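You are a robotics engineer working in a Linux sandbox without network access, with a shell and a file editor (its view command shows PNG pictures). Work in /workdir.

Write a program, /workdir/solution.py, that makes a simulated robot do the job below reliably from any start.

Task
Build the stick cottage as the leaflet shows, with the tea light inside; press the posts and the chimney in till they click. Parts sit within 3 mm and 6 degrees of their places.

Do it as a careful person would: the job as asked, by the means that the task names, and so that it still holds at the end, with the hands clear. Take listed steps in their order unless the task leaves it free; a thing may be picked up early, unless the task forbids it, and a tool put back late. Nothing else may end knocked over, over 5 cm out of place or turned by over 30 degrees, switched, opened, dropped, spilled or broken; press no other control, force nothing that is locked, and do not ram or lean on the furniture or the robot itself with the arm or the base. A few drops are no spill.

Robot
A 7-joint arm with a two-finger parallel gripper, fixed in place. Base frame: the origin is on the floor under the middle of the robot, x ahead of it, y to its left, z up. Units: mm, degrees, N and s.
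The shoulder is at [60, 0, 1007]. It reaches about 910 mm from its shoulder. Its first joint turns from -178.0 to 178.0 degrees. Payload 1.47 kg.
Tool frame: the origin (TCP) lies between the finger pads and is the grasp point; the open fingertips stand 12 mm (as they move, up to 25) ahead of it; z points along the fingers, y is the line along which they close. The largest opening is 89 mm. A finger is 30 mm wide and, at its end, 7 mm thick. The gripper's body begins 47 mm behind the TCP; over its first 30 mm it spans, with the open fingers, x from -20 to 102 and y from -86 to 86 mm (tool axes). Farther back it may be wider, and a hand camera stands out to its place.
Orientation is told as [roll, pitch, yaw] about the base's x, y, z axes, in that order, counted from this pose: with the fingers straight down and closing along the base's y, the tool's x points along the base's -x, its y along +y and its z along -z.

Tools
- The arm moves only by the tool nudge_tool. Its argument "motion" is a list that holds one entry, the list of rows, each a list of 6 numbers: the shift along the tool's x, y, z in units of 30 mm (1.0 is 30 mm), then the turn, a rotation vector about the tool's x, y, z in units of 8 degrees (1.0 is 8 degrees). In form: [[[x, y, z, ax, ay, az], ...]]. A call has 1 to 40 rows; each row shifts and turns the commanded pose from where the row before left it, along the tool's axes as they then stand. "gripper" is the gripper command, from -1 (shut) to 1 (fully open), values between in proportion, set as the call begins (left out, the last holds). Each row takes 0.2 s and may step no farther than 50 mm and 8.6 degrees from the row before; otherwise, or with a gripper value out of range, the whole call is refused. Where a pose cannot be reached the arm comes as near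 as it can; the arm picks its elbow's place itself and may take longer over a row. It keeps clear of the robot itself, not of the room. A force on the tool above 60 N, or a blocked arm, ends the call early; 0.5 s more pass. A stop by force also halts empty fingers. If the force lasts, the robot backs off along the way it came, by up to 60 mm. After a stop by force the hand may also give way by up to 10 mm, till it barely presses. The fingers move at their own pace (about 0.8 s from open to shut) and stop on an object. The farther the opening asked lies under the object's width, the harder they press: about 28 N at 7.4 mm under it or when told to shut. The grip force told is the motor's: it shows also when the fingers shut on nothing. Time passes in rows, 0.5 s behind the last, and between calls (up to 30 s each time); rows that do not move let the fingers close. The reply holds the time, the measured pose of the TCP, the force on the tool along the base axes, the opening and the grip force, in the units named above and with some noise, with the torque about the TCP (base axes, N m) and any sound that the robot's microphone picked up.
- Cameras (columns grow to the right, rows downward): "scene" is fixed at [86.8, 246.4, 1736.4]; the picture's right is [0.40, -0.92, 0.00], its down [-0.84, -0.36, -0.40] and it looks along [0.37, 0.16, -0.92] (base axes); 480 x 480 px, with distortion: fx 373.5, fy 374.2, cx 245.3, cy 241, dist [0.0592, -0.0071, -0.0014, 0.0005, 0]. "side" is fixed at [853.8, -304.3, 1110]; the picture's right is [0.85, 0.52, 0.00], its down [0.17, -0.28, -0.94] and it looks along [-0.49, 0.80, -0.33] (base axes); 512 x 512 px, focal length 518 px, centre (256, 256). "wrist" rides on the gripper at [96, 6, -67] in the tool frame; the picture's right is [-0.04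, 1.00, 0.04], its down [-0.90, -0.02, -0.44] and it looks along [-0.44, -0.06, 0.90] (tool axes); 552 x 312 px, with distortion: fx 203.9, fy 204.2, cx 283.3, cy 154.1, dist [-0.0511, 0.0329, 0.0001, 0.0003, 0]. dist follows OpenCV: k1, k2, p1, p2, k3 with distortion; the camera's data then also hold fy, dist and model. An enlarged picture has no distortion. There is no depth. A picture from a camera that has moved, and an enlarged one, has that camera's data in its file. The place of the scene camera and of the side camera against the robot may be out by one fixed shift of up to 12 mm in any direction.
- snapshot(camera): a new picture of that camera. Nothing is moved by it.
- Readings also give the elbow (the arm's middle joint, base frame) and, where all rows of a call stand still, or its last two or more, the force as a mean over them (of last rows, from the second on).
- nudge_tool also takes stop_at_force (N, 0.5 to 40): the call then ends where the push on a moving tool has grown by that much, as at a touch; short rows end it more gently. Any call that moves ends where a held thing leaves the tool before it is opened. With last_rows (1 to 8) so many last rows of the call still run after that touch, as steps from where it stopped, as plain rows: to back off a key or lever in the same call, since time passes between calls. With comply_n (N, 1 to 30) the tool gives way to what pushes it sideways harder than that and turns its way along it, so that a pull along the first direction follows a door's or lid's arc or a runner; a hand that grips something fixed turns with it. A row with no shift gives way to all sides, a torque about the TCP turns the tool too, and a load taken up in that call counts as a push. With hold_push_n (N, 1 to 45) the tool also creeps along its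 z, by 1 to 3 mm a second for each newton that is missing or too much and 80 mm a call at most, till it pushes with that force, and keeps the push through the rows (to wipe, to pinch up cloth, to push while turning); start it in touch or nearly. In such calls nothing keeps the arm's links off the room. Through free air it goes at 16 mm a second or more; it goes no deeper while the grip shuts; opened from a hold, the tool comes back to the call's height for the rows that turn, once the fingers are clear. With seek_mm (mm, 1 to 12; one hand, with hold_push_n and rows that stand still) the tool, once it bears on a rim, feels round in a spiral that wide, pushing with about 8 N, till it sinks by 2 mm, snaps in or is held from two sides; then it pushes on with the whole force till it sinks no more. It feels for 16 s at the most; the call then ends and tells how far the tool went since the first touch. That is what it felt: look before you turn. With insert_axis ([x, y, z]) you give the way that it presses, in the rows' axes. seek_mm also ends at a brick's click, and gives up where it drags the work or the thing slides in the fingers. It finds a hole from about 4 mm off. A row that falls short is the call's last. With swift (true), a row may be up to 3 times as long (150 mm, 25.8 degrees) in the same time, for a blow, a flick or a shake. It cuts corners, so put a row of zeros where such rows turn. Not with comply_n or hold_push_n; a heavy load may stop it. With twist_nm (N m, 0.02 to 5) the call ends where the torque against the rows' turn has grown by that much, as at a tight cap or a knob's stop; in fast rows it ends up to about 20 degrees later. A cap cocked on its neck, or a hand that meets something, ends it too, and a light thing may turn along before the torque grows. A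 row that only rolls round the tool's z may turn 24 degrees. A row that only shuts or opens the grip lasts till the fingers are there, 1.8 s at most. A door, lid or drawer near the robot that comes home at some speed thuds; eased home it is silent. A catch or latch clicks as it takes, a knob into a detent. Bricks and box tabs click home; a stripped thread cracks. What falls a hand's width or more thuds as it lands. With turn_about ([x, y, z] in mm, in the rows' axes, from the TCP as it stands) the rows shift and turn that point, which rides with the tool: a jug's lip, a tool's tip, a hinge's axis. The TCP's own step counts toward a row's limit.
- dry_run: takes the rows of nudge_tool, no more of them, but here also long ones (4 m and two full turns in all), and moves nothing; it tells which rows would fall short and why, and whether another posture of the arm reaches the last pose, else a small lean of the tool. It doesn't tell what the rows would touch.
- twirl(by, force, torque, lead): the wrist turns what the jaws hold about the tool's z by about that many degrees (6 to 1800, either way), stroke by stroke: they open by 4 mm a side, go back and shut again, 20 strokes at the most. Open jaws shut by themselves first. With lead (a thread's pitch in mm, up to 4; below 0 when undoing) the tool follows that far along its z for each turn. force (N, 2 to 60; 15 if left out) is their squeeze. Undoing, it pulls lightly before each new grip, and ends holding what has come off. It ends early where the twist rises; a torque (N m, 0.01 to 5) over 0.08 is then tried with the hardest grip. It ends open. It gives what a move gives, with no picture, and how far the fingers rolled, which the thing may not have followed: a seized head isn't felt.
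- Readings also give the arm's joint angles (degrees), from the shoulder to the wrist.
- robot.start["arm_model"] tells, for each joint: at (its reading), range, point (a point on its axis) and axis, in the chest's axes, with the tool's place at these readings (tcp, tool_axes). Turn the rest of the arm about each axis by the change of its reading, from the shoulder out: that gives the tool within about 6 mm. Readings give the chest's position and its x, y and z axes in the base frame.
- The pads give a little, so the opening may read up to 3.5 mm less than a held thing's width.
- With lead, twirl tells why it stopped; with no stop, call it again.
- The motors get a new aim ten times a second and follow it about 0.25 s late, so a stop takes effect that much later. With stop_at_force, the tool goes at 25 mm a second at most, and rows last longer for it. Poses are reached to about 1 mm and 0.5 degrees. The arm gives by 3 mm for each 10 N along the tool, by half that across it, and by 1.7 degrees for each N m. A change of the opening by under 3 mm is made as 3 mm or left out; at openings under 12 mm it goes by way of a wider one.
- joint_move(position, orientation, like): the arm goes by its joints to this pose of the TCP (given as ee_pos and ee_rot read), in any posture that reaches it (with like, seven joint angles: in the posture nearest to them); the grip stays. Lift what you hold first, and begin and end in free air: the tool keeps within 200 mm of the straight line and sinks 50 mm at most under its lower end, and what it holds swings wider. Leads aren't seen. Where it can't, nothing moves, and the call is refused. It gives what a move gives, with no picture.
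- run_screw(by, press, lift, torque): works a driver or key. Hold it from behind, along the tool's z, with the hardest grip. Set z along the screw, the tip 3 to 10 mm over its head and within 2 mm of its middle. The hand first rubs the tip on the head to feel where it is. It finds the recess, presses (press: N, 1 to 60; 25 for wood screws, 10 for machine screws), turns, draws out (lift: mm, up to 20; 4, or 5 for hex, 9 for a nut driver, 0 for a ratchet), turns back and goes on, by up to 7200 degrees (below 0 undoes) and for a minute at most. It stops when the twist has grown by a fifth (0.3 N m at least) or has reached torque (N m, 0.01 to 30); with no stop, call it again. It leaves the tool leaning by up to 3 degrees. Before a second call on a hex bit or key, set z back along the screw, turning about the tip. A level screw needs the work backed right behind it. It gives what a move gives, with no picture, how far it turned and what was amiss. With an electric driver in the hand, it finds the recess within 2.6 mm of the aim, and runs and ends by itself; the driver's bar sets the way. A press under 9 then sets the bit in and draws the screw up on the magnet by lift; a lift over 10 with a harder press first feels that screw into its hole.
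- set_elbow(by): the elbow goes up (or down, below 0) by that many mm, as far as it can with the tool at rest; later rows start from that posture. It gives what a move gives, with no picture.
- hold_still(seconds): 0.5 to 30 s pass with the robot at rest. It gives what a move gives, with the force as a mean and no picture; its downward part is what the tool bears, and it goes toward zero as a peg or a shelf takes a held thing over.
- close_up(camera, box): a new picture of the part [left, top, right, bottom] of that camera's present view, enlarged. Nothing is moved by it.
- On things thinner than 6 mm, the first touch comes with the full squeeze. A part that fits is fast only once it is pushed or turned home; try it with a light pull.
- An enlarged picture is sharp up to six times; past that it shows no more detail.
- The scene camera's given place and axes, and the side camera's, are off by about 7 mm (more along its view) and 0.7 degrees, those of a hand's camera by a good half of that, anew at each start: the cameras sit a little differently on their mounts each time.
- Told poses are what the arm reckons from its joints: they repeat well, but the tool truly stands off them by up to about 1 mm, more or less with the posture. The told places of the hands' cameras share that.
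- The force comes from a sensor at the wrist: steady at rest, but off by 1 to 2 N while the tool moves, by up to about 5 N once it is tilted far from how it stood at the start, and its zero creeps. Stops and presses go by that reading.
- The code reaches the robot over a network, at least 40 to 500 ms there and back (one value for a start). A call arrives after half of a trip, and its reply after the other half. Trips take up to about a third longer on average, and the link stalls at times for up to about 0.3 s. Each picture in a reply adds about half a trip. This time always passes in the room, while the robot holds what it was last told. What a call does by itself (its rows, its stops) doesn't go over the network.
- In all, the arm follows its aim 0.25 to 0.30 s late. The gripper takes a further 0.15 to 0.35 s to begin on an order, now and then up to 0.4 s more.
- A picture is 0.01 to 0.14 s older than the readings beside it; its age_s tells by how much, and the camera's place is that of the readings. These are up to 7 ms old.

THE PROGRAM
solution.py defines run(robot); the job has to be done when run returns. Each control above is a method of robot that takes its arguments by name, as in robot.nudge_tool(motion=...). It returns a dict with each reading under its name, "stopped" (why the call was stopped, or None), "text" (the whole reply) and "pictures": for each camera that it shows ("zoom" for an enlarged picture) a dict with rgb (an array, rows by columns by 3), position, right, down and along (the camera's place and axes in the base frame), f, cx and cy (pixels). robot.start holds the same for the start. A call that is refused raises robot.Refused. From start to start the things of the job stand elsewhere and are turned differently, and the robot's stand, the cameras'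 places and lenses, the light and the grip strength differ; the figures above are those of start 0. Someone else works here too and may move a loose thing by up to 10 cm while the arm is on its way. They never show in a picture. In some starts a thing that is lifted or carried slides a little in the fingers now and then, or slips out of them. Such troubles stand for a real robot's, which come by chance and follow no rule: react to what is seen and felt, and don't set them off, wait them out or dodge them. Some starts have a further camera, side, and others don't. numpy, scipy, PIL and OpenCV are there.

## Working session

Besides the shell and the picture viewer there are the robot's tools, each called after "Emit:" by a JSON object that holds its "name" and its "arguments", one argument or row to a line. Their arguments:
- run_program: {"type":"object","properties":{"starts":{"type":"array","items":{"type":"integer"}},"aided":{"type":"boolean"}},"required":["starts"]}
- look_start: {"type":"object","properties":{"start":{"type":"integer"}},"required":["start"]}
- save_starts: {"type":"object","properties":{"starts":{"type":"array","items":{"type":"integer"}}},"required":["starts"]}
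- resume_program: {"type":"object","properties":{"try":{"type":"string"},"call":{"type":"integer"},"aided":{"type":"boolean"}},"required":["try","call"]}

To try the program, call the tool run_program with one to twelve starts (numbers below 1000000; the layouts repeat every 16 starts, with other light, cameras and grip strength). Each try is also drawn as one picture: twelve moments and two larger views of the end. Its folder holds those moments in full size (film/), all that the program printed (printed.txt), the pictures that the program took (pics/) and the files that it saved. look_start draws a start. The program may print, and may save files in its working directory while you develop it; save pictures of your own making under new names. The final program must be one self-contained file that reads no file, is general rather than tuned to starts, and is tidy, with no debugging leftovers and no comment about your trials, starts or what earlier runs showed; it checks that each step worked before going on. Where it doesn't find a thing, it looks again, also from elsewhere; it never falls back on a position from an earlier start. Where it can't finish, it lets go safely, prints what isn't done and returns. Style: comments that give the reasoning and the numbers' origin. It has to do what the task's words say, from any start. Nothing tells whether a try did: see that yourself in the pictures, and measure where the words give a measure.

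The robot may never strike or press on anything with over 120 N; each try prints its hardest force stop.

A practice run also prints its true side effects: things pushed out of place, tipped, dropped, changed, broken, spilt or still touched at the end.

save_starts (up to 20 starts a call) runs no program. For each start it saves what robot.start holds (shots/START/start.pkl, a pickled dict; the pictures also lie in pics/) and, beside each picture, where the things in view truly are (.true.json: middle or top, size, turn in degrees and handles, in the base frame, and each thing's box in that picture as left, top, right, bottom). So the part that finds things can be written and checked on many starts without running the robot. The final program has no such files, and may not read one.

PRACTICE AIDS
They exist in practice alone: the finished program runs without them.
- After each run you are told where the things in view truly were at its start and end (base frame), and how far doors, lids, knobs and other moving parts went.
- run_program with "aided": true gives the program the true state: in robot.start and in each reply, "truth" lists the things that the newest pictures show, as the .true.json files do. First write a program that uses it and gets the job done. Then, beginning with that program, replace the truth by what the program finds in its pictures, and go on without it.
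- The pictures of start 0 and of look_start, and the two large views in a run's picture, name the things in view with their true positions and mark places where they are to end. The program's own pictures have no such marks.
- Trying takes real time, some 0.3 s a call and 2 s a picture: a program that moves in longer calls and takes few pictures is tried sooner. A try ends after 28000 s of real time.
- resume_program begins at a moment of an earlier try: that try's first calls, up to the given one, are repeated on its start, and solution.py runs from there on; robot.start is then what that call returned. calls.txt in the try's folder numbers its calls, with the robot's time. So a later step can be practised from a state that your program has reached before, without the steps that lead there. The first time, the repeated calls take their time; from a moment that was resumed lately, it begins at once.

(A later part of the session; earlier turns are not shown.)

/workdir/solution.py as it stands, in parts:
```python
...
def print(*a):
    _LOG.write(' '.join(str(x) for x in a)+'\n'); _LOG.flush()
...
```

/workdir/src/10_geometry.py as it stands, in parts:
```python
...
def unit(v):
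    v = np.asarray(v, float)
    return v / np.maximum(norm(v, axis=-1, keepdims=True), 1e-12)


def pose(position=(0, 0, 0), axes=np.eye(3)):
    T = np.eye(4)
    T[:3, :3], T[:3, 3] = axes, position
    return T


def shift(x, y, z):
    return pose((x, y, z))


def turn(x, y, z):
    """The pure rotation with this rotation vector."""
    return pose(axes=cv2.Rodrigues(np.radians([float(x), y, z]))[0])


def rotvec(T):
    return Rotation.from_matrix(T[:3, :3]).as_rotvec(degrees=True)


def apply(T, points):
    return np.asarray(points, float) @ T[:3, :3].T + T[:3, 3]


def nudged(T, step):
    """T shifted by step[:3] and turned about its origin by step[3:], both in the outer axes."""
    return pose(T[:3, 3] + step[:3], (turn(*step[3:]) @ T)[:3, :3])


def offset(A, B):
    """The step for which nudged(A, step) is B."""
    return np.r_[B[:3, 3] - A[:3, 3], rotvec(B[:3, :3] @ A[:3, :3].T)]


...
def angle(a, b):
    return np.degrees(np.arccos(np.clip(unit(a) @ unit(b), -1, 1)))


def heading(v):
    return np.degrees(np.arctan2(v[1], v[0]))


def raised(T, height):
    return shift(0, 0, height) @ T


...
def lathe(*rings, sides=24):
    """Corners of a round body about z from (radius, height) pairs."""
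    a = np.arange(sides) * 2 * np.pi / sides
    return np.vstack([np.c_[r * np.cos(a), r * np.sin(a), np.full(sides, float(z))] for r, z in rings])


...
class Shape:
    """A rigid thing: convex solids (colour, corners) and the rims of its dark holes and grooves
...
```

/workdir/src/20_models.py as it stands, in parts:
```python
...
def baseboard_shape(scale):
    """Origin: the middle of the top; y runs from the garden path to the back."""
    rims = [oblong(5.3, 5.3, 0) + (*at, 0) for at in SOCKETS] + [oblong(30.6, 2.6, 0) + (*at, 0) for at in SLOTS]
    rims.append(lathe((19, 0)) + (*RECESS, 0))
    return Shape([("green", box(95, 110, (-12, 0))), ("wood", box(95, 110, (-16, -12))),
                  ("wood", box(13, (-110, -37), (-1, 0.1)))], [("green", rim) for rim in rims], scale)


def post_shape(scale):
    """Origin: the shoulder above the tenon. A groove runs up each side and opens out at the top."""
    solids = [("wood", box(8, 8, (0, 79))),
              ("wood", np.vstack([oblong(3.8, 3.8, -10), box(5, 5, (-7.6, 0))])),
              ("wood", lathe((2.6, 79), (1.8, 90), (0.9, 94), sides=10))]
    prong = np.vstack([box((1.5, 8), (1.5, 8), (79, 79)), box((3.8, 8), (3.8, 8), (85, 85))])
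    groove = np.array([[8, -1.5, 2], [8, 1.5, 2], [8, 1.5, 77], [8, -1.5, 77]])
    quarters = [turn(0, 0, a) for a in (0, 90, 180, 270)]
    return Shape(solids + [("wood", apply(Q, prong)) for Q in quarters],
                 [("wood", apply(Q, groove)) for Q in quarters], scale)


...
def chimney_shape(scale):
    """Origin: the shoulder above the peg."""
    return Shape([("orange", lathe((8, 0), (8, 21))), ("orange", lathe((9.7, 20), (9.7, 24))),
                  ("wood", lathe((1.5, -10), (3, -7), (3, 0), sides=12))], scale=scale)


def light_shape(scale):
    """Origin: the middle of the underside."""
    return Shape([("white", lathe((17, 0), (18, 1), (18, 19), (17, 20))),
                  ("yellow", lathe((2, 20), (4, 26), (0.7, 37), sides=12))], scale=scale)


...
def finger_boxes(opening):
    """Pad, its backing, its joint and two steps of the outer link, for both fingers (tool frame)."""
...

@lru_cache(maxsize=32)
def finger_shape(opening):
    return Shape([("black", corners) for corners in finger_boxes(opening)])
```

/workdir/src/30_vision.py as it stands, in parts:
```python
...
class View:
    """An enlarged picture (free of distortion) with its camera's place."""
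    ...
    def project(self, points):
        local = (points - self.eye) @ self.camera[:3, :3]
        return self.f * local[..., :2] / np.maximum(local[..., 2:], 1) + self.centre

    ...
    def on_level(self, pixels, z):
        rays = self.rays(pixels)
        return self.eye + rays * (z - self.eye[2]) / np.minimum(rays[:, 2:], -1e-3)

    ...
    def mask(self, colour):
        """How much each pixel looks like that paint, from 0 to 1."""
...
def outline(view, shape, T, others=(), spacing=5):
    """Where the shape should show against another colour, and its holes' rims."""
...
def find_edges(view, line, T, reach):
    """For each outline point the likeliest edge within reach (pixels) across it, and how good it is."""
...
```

View /workdir/v/a.png

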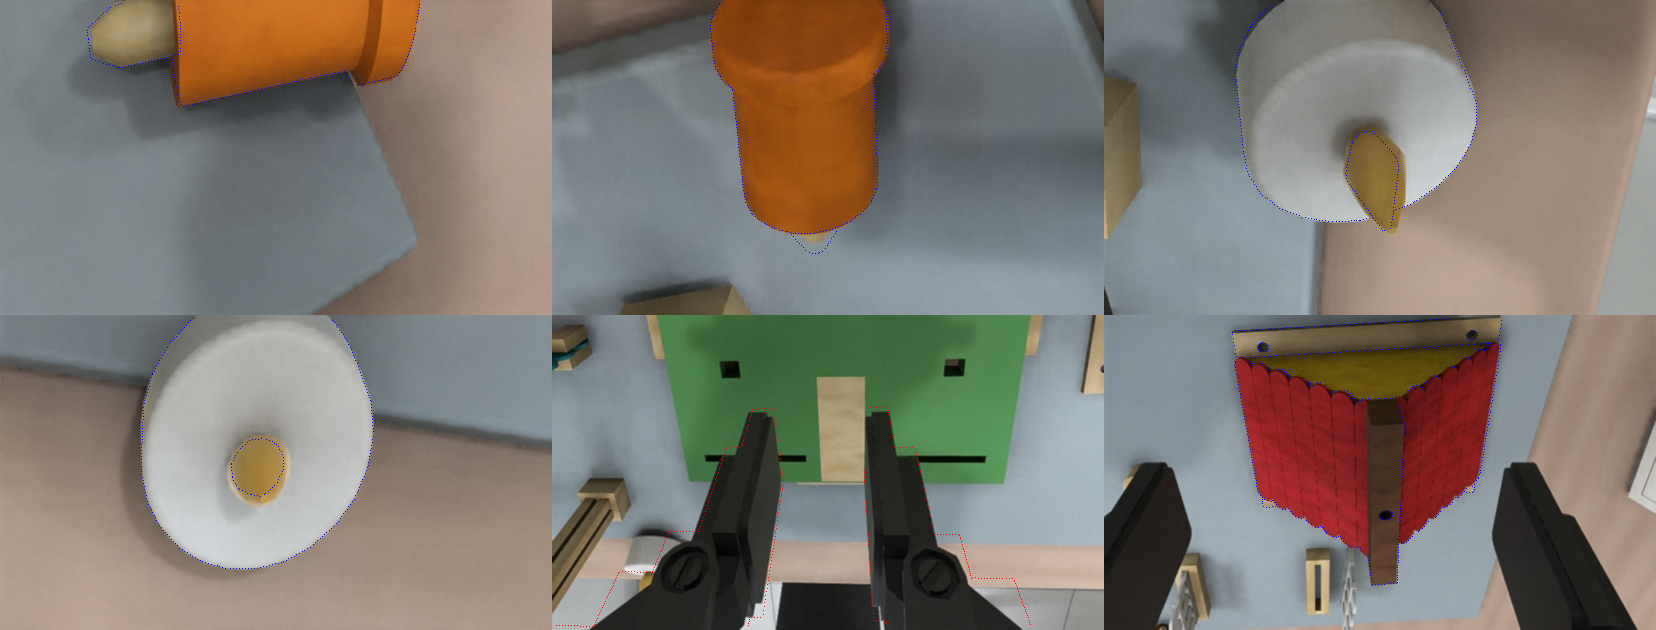

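View /workdir/v/b.png

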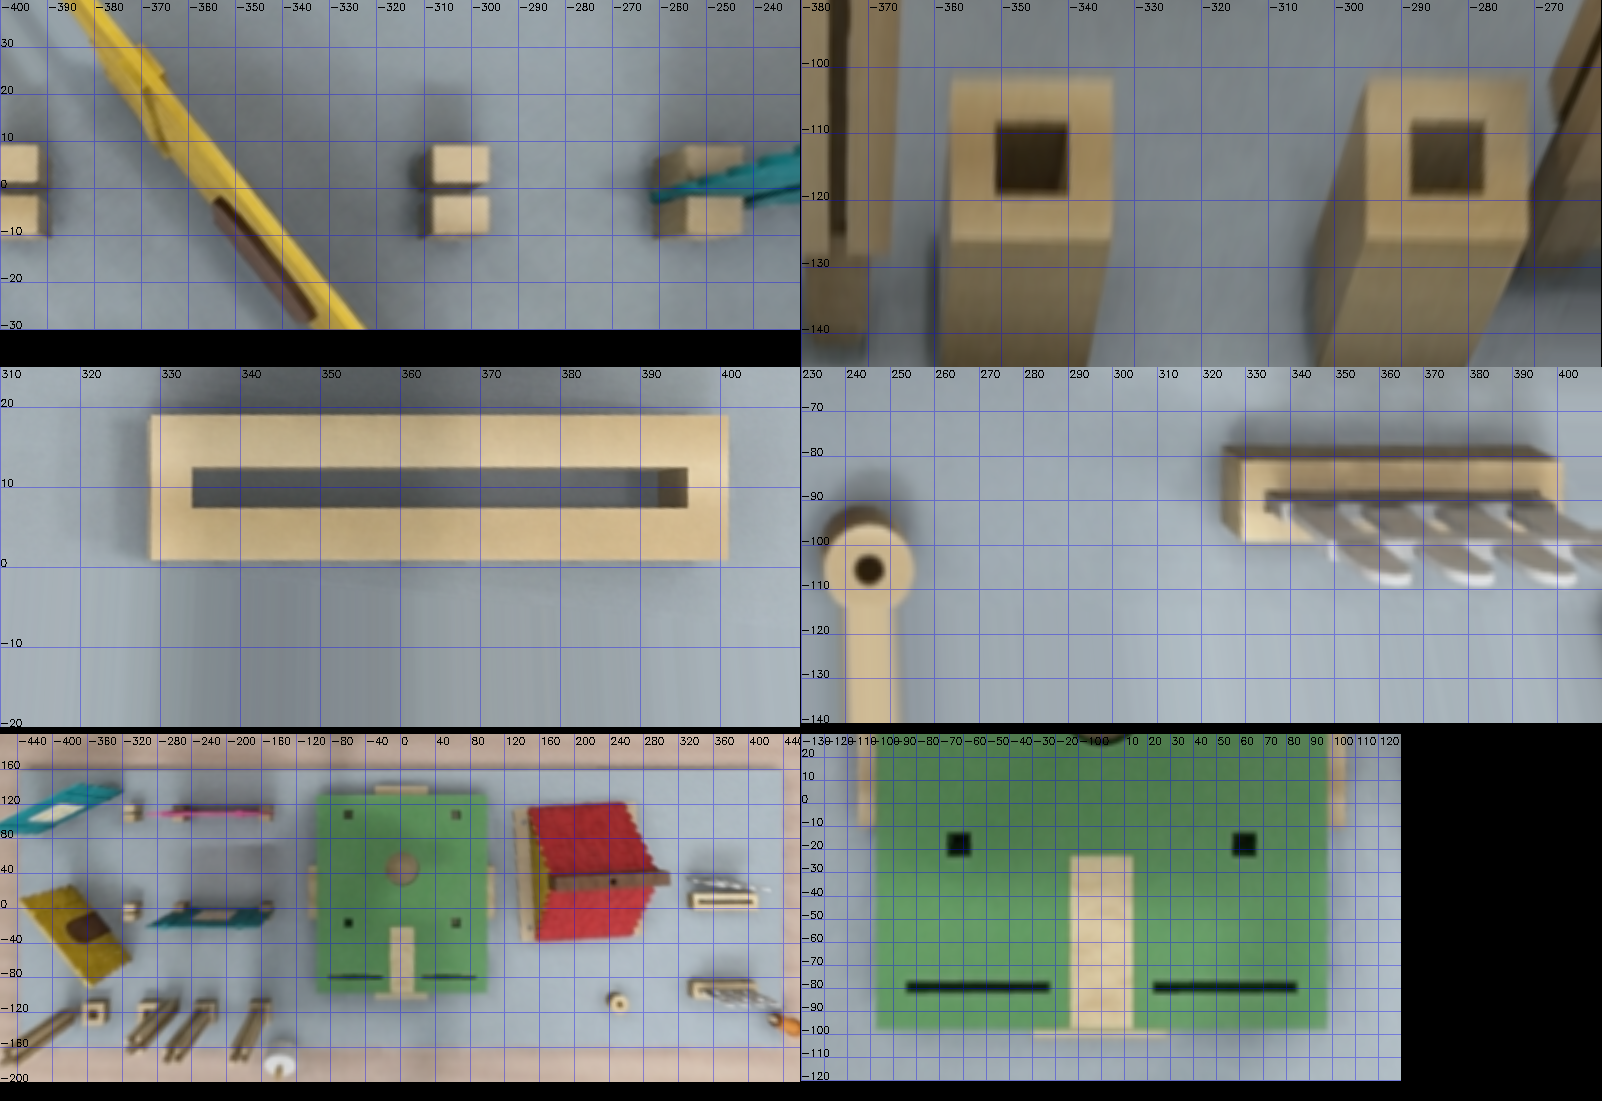

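```bash
cd /workdir; python3 - <<'E'
s=open('src/20_models.py').read()
for a,b in [('lathe((8, 0), (8, 21))), ("orange", lathe((9.7, 20), (9.7, 24)))','lathe((8, 0), (8, 22))), ("orange", lathe((9.8, 21), (9.8, 25)))'),
("(1.5, -10), (3, -7), (3, 0)","(1.5, -9), (3, -6), (3, 0)"),("(2, 20), (4, 26), (0.7, 37)","(2.5, 20), (4.5, 26), (0.7, 37)"),
('''def post_shape(''','''def kit_shape(scale):
    """The grey kit board with its holders. Origin: the middle of its top."""
    wood = [box(6, span, (0, 20)) + (x + end, y, 0) for x in (-350, -200) for y in (0, 110)
            for end in (-48, 48) for span in ((-9.6, -1.6), (1.6, 9.6))]
    wood += [box(12, 12, (0, 12)) + (x, -115, 0) for x in (-346, -284, -222, -160)]
    wood += [box(36, 9, (0, 10)) + (365, y, 0) for y in (-90, 10)]
    wood += [box(5, 30, (0, 6)) + (x, 20, 0) for x in (-100.5, 100.5)]
    wood += [box(30, 5, (0, 6)) + (0, y, 0) for y in (-95.5, 135.5)]
    wood.append(lathe((10, 0), (10, 12), sides=12) + (245, -105, 0))
    return Shape([("wood", corners) for corners in wood], scale=scale)


def post_shape('''),
('''@lru_cache(maxsize=32)
def finger_shape''','''# The rest of the hand: the housing (two steps), the block on its back, the camera, its stalk (two steps), the wrist.
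HAND_BODY = [box(28, 51, (-85, -47)), box(37, 51, (-150, -85)), box((-56, -30), 18, (-122, -77)),
             box((70, 112), 19, (-104, -61)), box((35, 62), 7, (-130, -100)), box((60, 85), 7, (-115, -85)),
             box(45, 52, (-290, -150))]


@lru_cache(maxsize=32)
def finger_shape''')]:
    assert a in s,a
    s=s.replace(a,b)
s=s.replace('"""The grey kit board with its holders. Origin: the middle of its top."""','"""The holders on the grey kit board (880 x 320 x 9). Origin: the middle of the board\'s top."""').replace('def kit_shape','def holders_shape')
s+='''@lru_cache(maxsize=32)
def hand_boxes(opening):
    """Middles and half sizes of the hand's boxes, and points along their edges (tool frame)."""
    boxes = np.array(finger_boxes(opening) + HAND_BODY)
    middles, halves = boxes.mean(1), np.ptp(boxes, axis=1) / 2
    grid = np.array(list(itertools.product((-1, -0.5, 0, 0.5, 1), repeat=3)))
    edges = grid[np.sum(np.abs(grid) == 1, axis=1) >= 2]
    return middles, halves, (middles[:, None] + halves[:, None] * edges).reshape(-1, 3)


'''
open('src/20_models.py','w').write(s)
E
cat > src/40_arm.py <<'E'
# ----------------------------------------------------------------------------
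# The arm: its kinematics, and the robot's controls in terms of poses.
# ----------------------------------------------------------------------------

HAND_DOWN = np.diag([-1.0, 1, -1])   # the tool's axes at zero roll, pitch and yaw
FULL_OPENING = 89.0
ROW_UNITS = np.array([30, 30, 30, 8, 8, 8.0])
MOST_ROWS = 40


class Mishap(Exception):
    """Something went otherwise than planned; the step in hand has to be thought over."""


def hand_facing(azimuth):
    """The tool's axes with the fingers straight down and the camera's side toward that azimuth."""
    return turn(0, 0, azimuth + 180)[:3, :3] @ HAND_DOWN


def line_to(start, goal, step=35.0, angle_step=7.0):
    """Poses along the straight way, one for each row."""
    whole = offset(start, goal)
    n = int(max(norm(whole[:3]) / step, norm(whole[3:]) / angle_step)) + 1
    return [nudged(start, whole * (i + 1) / n) for i in range(n)]


class Arm:
    def __init__(self, robot):
        self.robot = robot
        start, model = robot.start, robot.start["arm_model"]
        self.chest = pose(start["chest position"], np.array(start["chest axes"]).T)
        self.zero, self.pivots, self.hinges = (np.array(model[k], float) for k in ("at", "point", "axis"))
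        self.zero_tool = pose(model["tcp"], np.array(model["tool_axes"]).T)
        self.shoulder = apply(self.chest, self.pivots[0])
        self.limits = np.array(model["range"], float) + (8, -8)   # room for corrections
        self.limits[3, 0] = 38   # the elbow is straight at 23 degrees, and the arm gives up some 11 before
        self.clicks = 0
        self.read(start)
        self.aim = self.tool   # the commanded pose, from which rows are counted
        self.lens = start["pictures"]["wrist"]
        self.mount = inv(self.tool) @ View(self.lens).told
        self.correction = np.eye(4)   # from the wrist camera's told place to its true one

    def read(self, reply):
        self.tool = pose(reply["ee_pos"], Rotation.from_euler("xyz", reply["ee_rot"], True).as_matrix() @ HAND_DOWN)
        self.joints = np.array(reply["joint angles"], float)
        self.force = np.array(reply.get("mean force", reply["wrist_force"]), float)
        self.opening = float(reply["width"])
        self.stopped = reply["stopped"]
        self.clicks += "click" in reply["text"].lower()
        note_reply(self, reply)  #DBG

    def chain(self, joints):
        """The tool's pose, and each joint's place and axis, at these joint angles."""
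        T, places, axes = self.chest, [], []
        for pivot, hinge, by in zip(self.pivots, self.hinges, np.radians(joints - self.zero)):
            places.append(T[:3, :3] @ pivot + T[:3, 3])
            axes.append(T[:3, :3] @ hinge)
            R = cv2.Rodrigues(hinge * by)[0]
            T = T @ pose(pivot - R @ pivot, R)
        return T @ self.zero_tool, np.array(places), np.array(axes)

    def posture(self, T):
        """Joint angles with the elbow up that give this pose, or None."""
        wrist = T[:3, 3] - 247 * T[:3, 2] - self.shoulder   # the wrist's pivot lies 76 mm beside this point
        if not 260 < norm(wrist) < 722:
            return None
        for forearm_roll in (0, 80, -80):
            q = np.array([heading(wrist), 20, 0, 90, forearm_roll, 60, 0.0])
            q[6] = heading((inv(self.chain(q)[0]) @ T)[:3, 0])
            for _ in range(35):
                now, places, axes = self.chain(q)
                miss = offset(now, T)
                if norm(miss[:3]) < 0.3 and norm(miss[3:]) < 0.1:
                    q[[4, 6]] = (q[[4, 6]] + 180) % 360 - 180
                    if np.all((q >= self.limits[:, 0]) & (q <= self.limits[:, 1])) and abs(q[4]) < 135:
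                        return q
                    break
                # A degree of turn counts as 4 mm. The upper arm's roll stays at zero: that is elbow up.
                J = np.c_[np.radians(np.cross(axes, now[:3, 3] - places)), 4 * axes].T * (np.arange(7) != 2)
                step = J.T @ np.linalg.solve(J @ J.T + 0.02 * np.eye(6), miss * (1, 1, 1, 4, 4, 4))
                q += step * min(1, 25 / np.abs(step).max())
                q[3] = max(q[3], 30)
        return None

    def rows(self, poses):
        rows, last = [], self.aim
        for T in poses:
            step = inv(last) @ T
            rows.append((np.r_[step[:3, 3], rotvec(step)] / ROW_UNITS).tolist())
            last = T
        return rows

    def can_follow(self, poses):
        sparse = poses[::-1][::len(poses) // MOST_ROWS + 1][::-1]
        text = self.robot.dry_run(motion=[self.rows(sparse)])["text"]
        note('   dry:', text[:200]) if 'short' in text else None  #DBG
        return "would fall short: row" not in text

    def follow(self, poses, rest=1, opening=None, touch=None):
        """Run through the poses. Gives True if a touch of that many newtons, as asked for, ended the move."""
        extra = {} if opening is None else {"gripper": float(np.clip(2 * opening / FULL_OPENING - 1, -1, 1))}
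        if touch is not None:
            extra["stop_at_force"] = float(touch)
        poses = list(poses) + [poses[-1]] * rest
        for first in range(0, len(poses), MOST_ROWS):
            batch = poses[first:first + MOST_ROWS]
            self.read(self.robot.nudge_tool(motion=[self.rows(batch)], **extra))
            self.aim = batch[-1]
            distance, turned = gap(self.aim, self.tool)
            fell_short = (distance > 3 or turned > 1.5) and norm(self.force) < 3
            if self.stopped or fell_short:
                self.aim = self.tool   # the robot, too, goes on from where it got
                if touch is not None and "as much as was asked" in (self.stopped or ""):
                    return True
                raise Mishap(self.stopped or "the arm fell short of its aim")
        return False

    def move(self, goal, step=35.0, **how):
        return self.follow(line_to(self.aim, goal, step), **how)

    def set_opening(self, opening):
        # The fingers begin up to 0.75 s late and take 0.8 s for the whole way; a call lasts 0.5 s past its rows.
        self.follow([self.aim], rest=2 + int(abs(opening - self.opening) / 20), opening=opening)

    def swing(self, goal, posture):
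        """Go by the joints, in free air."""
        angles = Rotation.from_matrix(goal[:3, :3] @ HAND_DOWN).as_euler("xyz", True)
        self.read(self.robot.joint_move(position=goal[:3, 3].tolist(), orientation=angles.tolist(),
                                        like=posture.tolist()))
        self.aim = self.tool if self.stopped else goal
        if self.stopped:
            raise Mishap(self.stopped)

    def look(self, points=None, margin=8.0):
        """A wrist picture enlarged on these points with a margin in mm; without points, the whole view."""
        size = np.array(self.lens["rgb"].shape[1::-1], float)
        low, high = np.zeros(2), size
        if points is not None:
            local = apply(inv(self.tool @ self.mount @ self.correction), points)
            flat = np.clip(local[:, :2] / np.maximum(local[:, 2:], 20), -1.5, 1.5)
            r2 = np.sum(flat ** 2, axis=1, keepdims=True)
            k1, k2 = self.lens.get("dist", (0, 0))[:2]
            pixels = self.lens["f"] * flat * (1 + k1 * r2 + k2 * r2 ** 2) + (self.lens["cx"], self.lens["cy"])
            pad = margin * self.lens["f"] / max(local[:, 2].mean(), 50)
            low, high = np.clip(pixels.min(0) - pad, 0, size), np.clip(pixels.max(0) + pad, 0, size)
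            half = size / 2 * max(np.max((high - low) / size), 1 / 6)   # sharp up to six times
            middle = np.clip((low + high) / 2, half, size - half)
            low, high = middle - half, middle + half
        reply = self.robot.close_up(camera="wrist", box=[int(round(v)) for v in (*low, *high)])
        note_picture(self, reply)  #DBG
        return View(reply["pictures"]["zoom"], self.correction, [(finger_shape(round(self.opening)), self.tool)])


E
cat > src/50_scene.py <<'E'
# ----------------------------------------------------------------------------
# What stands where, and how the hand gets about without touching it.
# ----------------------------------------------------------------------------


@dataclass(eq=False)
class Part:
    name: str
    shape: Shape
    kind: "Kind" = None
    pose: np.ndarray = None   # None while it isn't known where the part is
    seated: bool = False

    @property
    def middle(self):
        return apply(self.pose, self.shape.middle)

    @property
    def corners(self):
        return apply(self.pose, self.shape.corners)


class Scene:
    def __init__(self, base_pose, scale):
        self.scale = scale
        self.base = Part("baseboard", baseboard_shape(scale), pose=base_pose, seated=True)
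        self.kit = base_pose @ shift(0, -20 * scale, -16 * scale)   # stops hold the baseboard there
        self.holders = Part("holders", holders_shape(scale), pose=self.kit)
        self.levels = base_pose[2, 3] - scale * np.array([25, 16, 0])   # table, kit board, baseboard
        self.parts = []
        # The leaflet leans back behind the kit board; this sheet lies before it wherever it stands there.
        x, z = (a.ravel() for a in np.meshgrid(np.arange(-290, 291, 10), np.arange(0, 291, 10)))
        self.leaflet = apply(self.kit, np.c_[x, 185 + 0.45 * z, z])

    def floor(self, points, spread=0.0):
        """The height of the table, kit board or baseboard under each point."""
        height = np.full(len(points), self.levels[0])
        for T, half, level in ((self.kit, (440, 160), self.levels[1]), (self.base.pose, (95, 110), self.levels[2])):
            height[np.all(np.abs(apply(inv(T), points)[:, :2]) < self.scale * np.array(half) + spread, axis=1)] = level
        return height

    def things(self, *without):
        """(shape, pose) of all that is known, as it may hide things in a picture."""
        return [(p.shape, p.pose) for p in (self.base, self.holders, *self.parts)
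                if p.pose is not None and p not in without]

    def obstacles(self, *without):
        return np.vstack([self.leaflet] + [apply(T, shape.skin) for shape, T in self.things(self.base, *without)])

    def floor_room(self, tool, opening):
        """How far the hand stays over the floor."""
        points = apply(tool, hand_boxes(round(opening))[2])
        return np.min(points[:, 2] - self.floor(points, spread=2.0))


def room(points, tool, opening, enough=15.0):
    """The distance between the hand and the nearest of the points, up to enough."""
    middles, halves, edges = hand_boxes(round(opening))
    points = points[points[:, 2] > (edges @ tool[2, :3]).min() + tool[2, 3] - enough]
    local = (points - tool[:3, 3]) @ tool[:3, :3]
    local = local[np.all((local > edges.min(0) - enough) & (local < edges.max(0) + enough), axis=1)]
    if not len(local):
        return enough
    outside = np.maximum(np.abs(local[:, None] - middles) - halves, 0)
    return min(enough, np.sqrt(np.einsum("ijk,ijk->ij", outside, outside).min()))


class Pilot:
    """Takes the hand, and what it holds, from place to place."""

    def __init__(self, arm, scene):
        self.arm, self.scene = arm, scene
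        self.held, self.in_hand = None, None   # the part in the fingers and its pose in the tool frame

    def crossing(self, start, goal, q_start, q_goal):
        """A straight way on which the hand turns as the joints would turn it, so that the wrist
        goes round on the side where it has room. It starts and ends gently."""
        shares = np.linspace(0, 1, 13)
        turns = [self.arm.chain(q_start + (q_goal - q_start) * share)[0] for share in shares]
        miss = offset(turns[0], start)[3:], offset(turns[-1], goal)[3:]
        marks = [pose(start[:3, 3] + (goal - start)[:3, 3] * share,
                      (turn(*(miss[0] * (1 - share) + miss[1] * share)) @ T)[:3, :3]) for share, T in zip(shares, turns)]
        rows = np.cumsum([0] + [max(d / 40, a / 7.5, 1e-3) for d, a in map(gap, marks, marks[1:])])
        n = int(rows[-1]) + 2
        paces = np.r_[0.5, np.ones(n - 2), 0.5]
        at = np.interp(np.cumsum(paces) / paces.sum() * rows[-1], rows, np.arange(13))
        return [nudged(marks[i], offset(marks[i], marks[i + 1]) * (a - i)) for a in at for i in [min(int(a), 11)]]

    def route(self, start, q_start, goal, opening, held=None, in_hand=None):
        """The lowest way (up, across, down) that passes 12 mm clear of everything, or None.
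        Carrying low keeps a fall short, should the part slip out."""
        scene, points = self.scene, self.scene.obstacles(held)
        tree = cKDTree(points) if held else None

        def clear(T, margin):
            if scene.floor_room(T, opening) < margin or room(points, T, opening) < margin:
                return False
            if not held:
                return True
            skin = apply(T @ in_hand, held.shape.skin[::3])
            return (np.min(skin[:, 2] - scene.floor(skin, spread=margin)) > 0.6 * margin
                    and tree.query(skin, distance_upper_bound=margin)[0].min() > 0.8 * margin)

        def column_clear(T, top):
            return all(room(points, raised(T, h), opening) > 2 for h in np.arange(12, top - T[2, 3], 12))

        lowest = max(start[2, 3], goal[2, 3])
        for level in np.arange(lowest, max(lowest + 1, scene.levels[0] + 380), 15):
            a, b = raised(start, level - start[2, 3]), raised(goal, level - goal[2, 3])
            q_a = q_start if level - start[2, 3] < 1 else self.arm.posture(a)
            q_b = self.arm.posture(b)
            if level == lowest and q_b is None:   # far out, the arm reaches less high: slope down to the goal
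                b, q_b = goal, self.arm.posture(goal)
            if level == lowest and q_a is None:
                a = start
            elif q_a is None:
                continue
            if q_b is None or not (clear(a, 10) and clear(b, 10)):
                continue
            across = self.crossing(a, b, q_start, q_b)
            dense = [T for p, q in zip([a] + across, across) for T in line_to(p, q, 12, 4)]
            if all(clear(T, 12) for T in dense[:-1]) and column_clear(start, a[2, 3]) and column_clear(goal, b[2, 3]):
                return line_to(start, a) + across + line_to(b, goal, 30)
        return None

    def go(self, goal, opening=None):
        """Move to a pose in free air; the fingers take the opening on the way."""
        arm = self.arm
        widest = max(arm.opening, opening or 0)
        way = self.route(arm.aim, arm.joints, goal, widest, self.held, self.in_hand)
        if way is None or not arm.can_follow(way):
            note('   no direct way', way is None)  #DBG
            self.go_round(goal, widest)
            way = self.route(arm.aim, arm.joints, goal, widest, self.held, self.in_hand)
            if way is None or not arm.can_follow(way):
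                raise Mishap("there is no clear way for the arm")
        arm.follow(way, rest=1, opening=opening)

    def go_round(self, goal, opening):
        """Take up the goal's posture by the joints, high over the kit and at an easy reach."""
        arm = self.arm

        def aloft(T):
            wrist = T[:3, 3] - 247 * T[:3, 2]
            for reach in (450, 550, 380, 620):
                spot = arm.shoulder + reach * unit((wrist - arm.shoulder) * (1, 1, 0)) + 247 * T[:3, 2]
                high = pose((*spot[:2], self.scene.levels[0] + 340), T[:3, :3])
                if (q := arm.posture(high)) is not None:
                    return high, q
            raise Mishap("there is no clear way for the arm")

        if arm.aim[2, 3] < self.scene.levels[0] + 320:
            way = self.route(arm.aim, arm.joints, aloft(arm.aim)[0], opening, self.held, self.in_hand)
            if way is None:
                raise Mishap("there is no clear way up for the arm")
            arm.follow(way, rest=0)
        arm.swing(*aloft(goal))

    def viewpoint(self, target, azimuth, elevation, distance):
        """A clear pose that puts the camera about there with the target in view, beside the fingers."""
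        arm, points = self.arm, self.scene.obstacles()
        for aside, higher, farther in ((0, 0, 1), (20, 5, 1), (-20, 5, 1), (0, 12, 1.2), (45, 8, 1.1), (-45, 8, 1.1),
                                       (0, 20, 1.5), (90, 10, 1.3), (-90, 10, 1.3), (180, 0, 1.4)):
            sight = -(turn(0, 0, azimuth + aside) @ turn(0, -elevation - higher, 0))[:3, 0]
            options = []
            for facing in np.arange(0, 360, 45) + azimuth + aside:
                R = hand_facing(facing)
                # In the tool's axes the camera sees well from 0 to 32 degrees toward the fingers, 20 to the sides.
                local = sight @ R
                wanted = R @ unit([np.clip(local[0] / local[2], -0.62, -0.15), np.clip(local[1] / local[2], -0.36, 0.36), 1])
                lean = angle(wanted, sight)
                R = turn(*(unit(np.cross(wanted, sight)) * lean))[:3, :3] @ R
                T = pose(target - sight * distance * farther - R @ arm.mount[:3, 3], R)
                if self.scene.floor_room(T, FULL_OPENING) > 20 and room(points, T, FULL_OPENING, 20) >= 20:
                    if (q := arm.posture(T)) is not None and q[3] > 46:
                        options.append((np.abs(q - arm.joints).max() + 3 * lean, T))
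            if options:
                return min(options, key=lambda option: option[0])[1]
        raise Mishap("the camera can't be brought to look there")

    def look_from(self, points, azimuth, elevation, distance, margin=8.0):
        target = (points.min(0) + points.max(0)) / 2
        self.go(self.viewpoint(target, azimuth, elevation, distance), FULL_OPENING)
        return self.arm.look(points, margin)

    def outward(self, point):
        """The azimuth from the robot to that point."""
        return heading(point - self.arm.shoulder)


E
cat > src/60_setup.py <<'E'
# ----------------------------------------------------------------------------
# Finding the baseboard, and setting the wrist camera right on it.
# ----------------------------------------------------------------------------

USUAL_SCALE = 0.955   # a first guess only: kits differ by a few percent


def largest_patch(view, colour):
    contours = cv2.findContours((view.mask(colour) > 0.5).astype(np.uint8), cv2.RETR_EXTERNAL, cv2.CHAIN_APPROX_NONE)[0]
    return max(contours, key=cv2.contourArea)[:, 0].astype(float) if contours else None


def spot_baseboard(view, shape):
    """The baseboard's pose from one view that shows all of it, or None."""
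    patch = largest_patch(view, "green")
    if patch is None or len(patch) < 100:
        return None
    # Laid on any level plane the patch is a rectangle; its size there tells how far down the true plane is.
    level = view.on_level(patch, view.eye[2] - 300)
    middle, sides, yaw = cv2.minAreaRect(level[:, :2].astype(np.float32))
    stretch = np.sum((shape.high - shape.low)[:2]) / max(sum(sides), 1)
    middle = view.eye + (np.array([*middle, view.eye[2] - 300]) - view.eye) * stretch
    fits = [fit(shape, pose(middle) @ turn(0, 0, yaw + quarter), [view], slack=(10, 10, 20, 1, 1, 5),
                reaches=(8, 4, 2, 1)) for quarter in (0, 90, 180, 270)]
    T, share = max(fits, key=lambda f: f[1])
    note('baseboard', T[:3, 3], [round(f[1], 2) for f in fits])  #DBG
    return T if share > 0.65 else None


def find_baseboard(arm):
    """Look down from high up: first toward the green that the scene camera shows, then all round."""
    size = arm.robot.start["pictures"]["scene"]["rgb"].shape
    overview = View(arm.robot.close_up(camera="scene", box=[0, 0, size[1], size[0]])["pictures"]["zoom"])
    patch = largest_patch(overview, "green")
    pixel = overview.size / 2 if patch is None else patch.mean(0)
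    toward = heading(overview.on_level(pixel, arm.shoulder[2] - 260)[0] - arm.shoulder)   # at about a table's height
    shape = baseboard_shape(USUAL_SCALE)
    for aside, reach in itertools.product((0, -35, 35, -70, 70), (440, 330)):
        azimuth = toward + aside
        place = arm.shoulder + turn(0, 0, azimuth)[:3, 0] * reach + 120 * UP
        T = pose(place, hand_facing(azimuth)) @ turn(0, 20, 0)   # tipped so that the camera looks down
        if (q := arm.posture(T)) is not None:
            arm.swing(T, q)
            found = spot_baseboard(arm.look(), shape)
            if found is not None:
                return pose(found[:3, 3]) @ turn(0, 0, heading(found[:3, 0]))
    raise Mishap("the baseboard is nowhere to be seen")


def calibrate(arm, rough):
    """The wrist camera's told place is some 4 mm out, and the sockets allow little more than 1.
    Views of the baseboard from all round give its true place, the baseboard's pose and the kit's scale."""
    scene = Scene(rough, USUAL_SCALE)
    pilot, shape = Pilot(arm, scene), scene.base.shape
    matches = []
    # The distances keep the fingertips over the tallest parts, which aren't located yet.
    for aside, elevation, distance in ((0, 85, 300), (-55, 66, 270), (-115, 66, 270), (-90, 50, 310), (-90, 86, 270),
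                                       (0, 68, 260), (90, 86, 270), (90, 50, 310), (115, 66, 270)):
        view = pilot.look_from(scene.base.corners, pilot.outward(rough[:3, 3]) + aside, elevation, distance, 18)
        T = spot_baseboard(view, shape)
        if T is not None:
            line = outline(view, shape, T, spacing=4)
            found, quality = find_edges(view, line, T, 2)
            matches.append((view, line, found, quality * norm(view.eye - T[:3, 3]) / view.f))
    if len(matches) < 5:
        raise Mishap("the baseboard shows too badly to measure it")
    # Unknowns, with how far each may be expected off: the baseboard's pose, the camera's, the scale.
    spread = np.array([30, 30, 30, 0.01, 0.01, 5, 4, 4, 4, 0.5, 0.5, 0.5, 0.05])

    def misses(x):
        T, correction, rows = nudged(rough, x[:6]), nudged(np.eye(4), x[6:12]), []
        for view, line, found, weight in matches:
            view.camera = view.told @ correction
            rows.append(np.sum((view.project(apply(T, line.points * (1 + x[12]))) - found) * line.normals, 1) * weight)
        return np.r_[np.concatenate(rows) / 0.3, x / spread]

    x = least_squares(misses, np.zeros(13), x_scale=spread).x
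    x = least_squares(misses, x, x_scale=spread, loss="soft_l1").x
    note('calibration', x, 'scale', USUAL_SCALE * (1 + x[12]), 'mad', 0.3 * np.median(np.abs(misses(x))), nudged(rough, x[:6])[:3, 3])  #DBG
    arm.correction = nudged(np.eye(4), x[6:12])
    return Scene(nudged(rough, x[:6]), USUAL_SCALE * (1 + x[12]))


E
cat > src/15_debug.py <<'E'
import time, pickle, traceback
np.set_printoptions(suppress=True, linewidth=250, precision=2)
_LOG = None
_N = [0, time.time()]
def note(*a):
    if _LOG is None:
        if globals().get('VERBOSE'): print(*a)
    else:
        _LOG.write(' '.join(('%.2f' % x) if isinstance(x, float) else str(x) for x in a) + '\n'); _LOG.flush()
_USUAL = {'stopped','text','time_s','ee_pos','ee_rot','wrist_force','ft_torque','width','gripper_force','joint angles','elbow',"joints allow a turn about the tool's z of",'chest position','chest axes','truth','pictures','mean force','arm_model'}
def note_reply(arm, r):
    note('      .%d t%.0f/%.0f' % (getattr(arm.robot,'n',0), r['time_s'], time.time() - _N[1]), r['ee_pos'], r['ee_rot'], 'F', arm.force.round(1), 'w', r['width'], 'q', [int(v) for v in r['joint angles']], (r['stopped'] or '')[:150], {k: v for k, v in r.items() if k not in _USUAL and not k.startswith('stopped')} or '')
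def note_picture(arm, r):
    p = dict(r['pictures']['zoom'])
    if _LOG is not None:
        p['rgb'] = cv2.imencode('.jpg', np.ascontiguousarray(p['rgb']), [1, 97, cv2.IMWRITE_JPEG_SAMPLING_FACTOR, cv2.IMWRITE_JPEG_SAMPLING_FACTOR_444])[1]
        keep('pic', n=_N[0], pic=p, tool=arm.tool, w=arm.opening, C=arm.correction, truth=r.get('truth'))
        note('      pic', _N[0]); _N[0] += 1
def keep(what, **k):
    if _LOG is not None:
        with open('log.pkl', 'ab') as f: pickle.dump(dict(k, what=what, at=_N[0]), f)
class Counted:
    def __init__(s, r):
        global _LOG
        _LOG = open('log.txt', 'w')
        s._r = r; s.n = 0; s.start = r.start; s.Refused = r.Refused
    def __getattr__(s, k):
        s.n += 1
        return getattr(s._r, k)


E
cat > build.py <<'E'
import glob,sys,re
final='final' in sys.argv
extra=[a for a in sys.argv[1:] if a.endswith('.py')]
out=''
for f in sorted(glob.glob('/workdir/src/*.py')):
    if final and 'debug' in f: continue
    if extra and f.split('/')[-1].startswith('9'): continue
    t=open(f).read()
    if final: t=''.join(l for l in t.splitlines(True) if not l.rstrip().endswith('#DBG'))
    out+=t
for e in extra: out+=open(e).read()
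compile(out,'solution.py','exec')
open('/workdir/solution.py','w').write(out.rstrip()+'\n')
print(len(out.splitlines()),'lines')
E
cat > dev/e4.py <<'E'
def run(robot):
    robot=Counted(robot)
    try:
        arm=Arm(robot)
        scene=calibrate(arm,find_baseboard(arm)); pilot=Pilot(arm,scene); s=scene.scale
        keep('scene',base=scene.base.pose,scale=s)
        yaw=heading(scene.kit[:3,0])
        for side in (-1,1):
            pts=apply(scene.kit,(box(190,190,(0,90))+(280*side,-10,0))*s)
            for az,el in ((-90,62),(-90+side*-75,60),(-90+side*50,72),(90,85)):
                try: pilot.look_from(pts,yaw+az,el,350,0)
                except Mishap as e: note('MISHAP',e)
        pilot.go(pilot.viewpoint(apply(scene.kit,[0,310,130]),yaw-90,42,380))
        arm.look(apply(scene.kit,box(200,(230,230),(0,0))).tolist()+apply(scene.kit,box(200,(370,370),(240,240))).tolist(),0)
    except Exception: note(traceback.format_exc())
E
python3 build.py dev/e4.py
```

```text
939 lines
```

Emit:
{"name": "run_program", "arguments": {
  "starts": [4,13],
  "aided": true
}}

```text
start 4: the program ran to its end; ended at 65 s after 57 calls; force stops 0; side effects: none; picture: runs/007_start4/film.png
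truly, at the start (base frame, mm): plain wall panel middle [344.0, 689.0, 769.0], turned -40.0 degrees; window panel middle [236.0, 780.0, 769.0], turned -40.0 degrees; window panel middle [278.0, 610.0, 769.0], turned -40.0 degrees; door panel middle [191.0, 683.0, 769.0], turned 58.0 degrees; battery tea light middle [514.0, 335.0, 750.0], turned -27.0 degrees; stick roof middle [607.0, 396.0, 765.0], turned -131.0 degrees; picket fence middle [631.0, 205.0, 754.0], turned 140.0 degrees; picket fence middle [690.0, 297.0, 754.0], turned 143.0 degrees; grooved post middle [238.0, 503.0, 783.0], turned -40.0 degrees; grooved post middle [193.0, 540.0, 783.0], turned 141.0 degrees; grooved post middle [122.0, 579.0, 781.0], turned 132.0 degrees; grooved post middle [104.0, 615.0, 783.0], turned -40.0 degrees; chimney middle [685.0, 191.0, 740.0], turned -101.0 degrees; cottage kit board middle [422.0, 490.0, 737.0], turned -40.0 degrees; garden baseboard middle [434.0, 504.0, 740.0], turned -40.0 degrees
truly, at the end (base frame, mm): plain wall panel middle [344.0, 689.0, 769.0], turned -40.0 degrees; window panel middle [236.0, 780.0, 769.0], turned -40.0 degrees; window panel middle [278.0, 610.0, 769.0], turned -40.0 degrees; door panel middle [191.0, 683.0, 769.0], turned 58.0 degrees; battery tea light middle [514.0, 335.0, 750.0], turned -27.0 degrees; stick roof middle [607.0, 396.0, 765.0], turned -131.0 degrees; picket fence middle [631.0, 205.0, 754.0], turned 140.0 degrees; picket fence middle [690.0, 297.0, 754.0], turned 143.0 degrees; grooved post middle [238.0, 503.0, 783.0], turned -40.0 degrees; grooved post middle [193.0, 540.0, 783.0], turned 141.0 degrees; grooved post middle [122.0, 579.0, 781.0], turned 132.0 degrees; grooved post middle [104.0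, 615.0, 783.0], turned -40.0 degrees; chimney middle [685.0, 191.0, 740.0], turned -101.0 degrees; garden baseboard middle [434.0, 504.0, 740.0], turned -40.0 degrees; leaflet middle [552.0, 766.0, 859.0], turned -37.0 degrees; cottage kit board middle [422.0, 490.0, 737.0], turned -40.0 degrees

start 13: the program ran to its end; ended at 62 s after 57 calls; force stops 0; side effects: none; picture: runs/007_start13/film.png
truly, at the start (base frame, mm): plain wall panel middle [450.0, 407.0, 776.0], turned -57.0 degrees; window panel middle [369.0, 531.0, 776.0], turned -57.0 degrees; window panel middle [359.0, 347.0, 776.0], turned -57.0 degrees; door panel middle [277.0, 488.0, 776.0], turned 8.0 degrees; battery tea light middle [465.0, -75.0, 755.0], turned -97.0 degrees; stick roof middle [631.0, 47.0, 772.0], turned -52.0 degrees; picket fence middle [591.0, -169.0, 760.0], turned 123.0 degrees; picket fence middle [653.0, -110.0, 760.0], turned 116.0 degrees; grooved post middle [288.0, 229.0, 788.0], turned -68.0 degrees; grooved post middle [270.0, 286.0, 788.0], turned 107.0 degrees; grooved post middle [218.0, 354.0, 790.0], turned -57.0 degrees; grooved post middle [185.0, 406.0, 790.0], turned 123.0 degrees; chimney middle [485.0, -122.0, 745.0], turned -127.0 degrees; garden baseboard middle [484.0, 193.0, 744.0], turned -57.0 degrees; cottage kit board middle [468.0, 182.0, 742.0], turned -57.0 degrees
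truly, at the end (base frame, mm): plain wall panel middle [450.0, 407.0, 776.0], turned -57.0 degrees; window panel middle [369.0, 531.0, 776.0], turned -57.0 degrees; window panel middle [359.0, 347.0, 776.0], turned -57.0 degrees; door panel middle [277.0, 488.0, 776.0], turned 8.0 degrees; battery tea light middle [465.0, -75.0, 755.0], turned -97.0 degrees; stick roof middle [631.0, 47.0, 772.0], turned -52.0 degrees; picket fence middle [591.0, -169.0, 760.0], turned 123.0 degrees; picket fence middle [653.0, -110.0, 760.0], turned 116.0 degrees; grooved post middle [288.0, 229.0, 788.0], turned -68.0 degrees; grooved post middle [270.0, 286.0, 788.0], turned 107.0 degrees; grooved post middle [218.0, 354.0, 790.0], turned -57.0 degrees; grooved post middle [185.0, 406.0, 790.0], turned 123.0 degrees; chimney middle [485.0, -122.0, 745.0], turned -127.0 degrees; leaflet middle [725.0, 374.0, 866.0], turned -49.0 degrees; garden baseboard middle [484.0, 193.0, 744.0], turned -57.0 degrees; cottage kit board middle [468.0, 182.0, 742.0], turned -57.0 degrees
```

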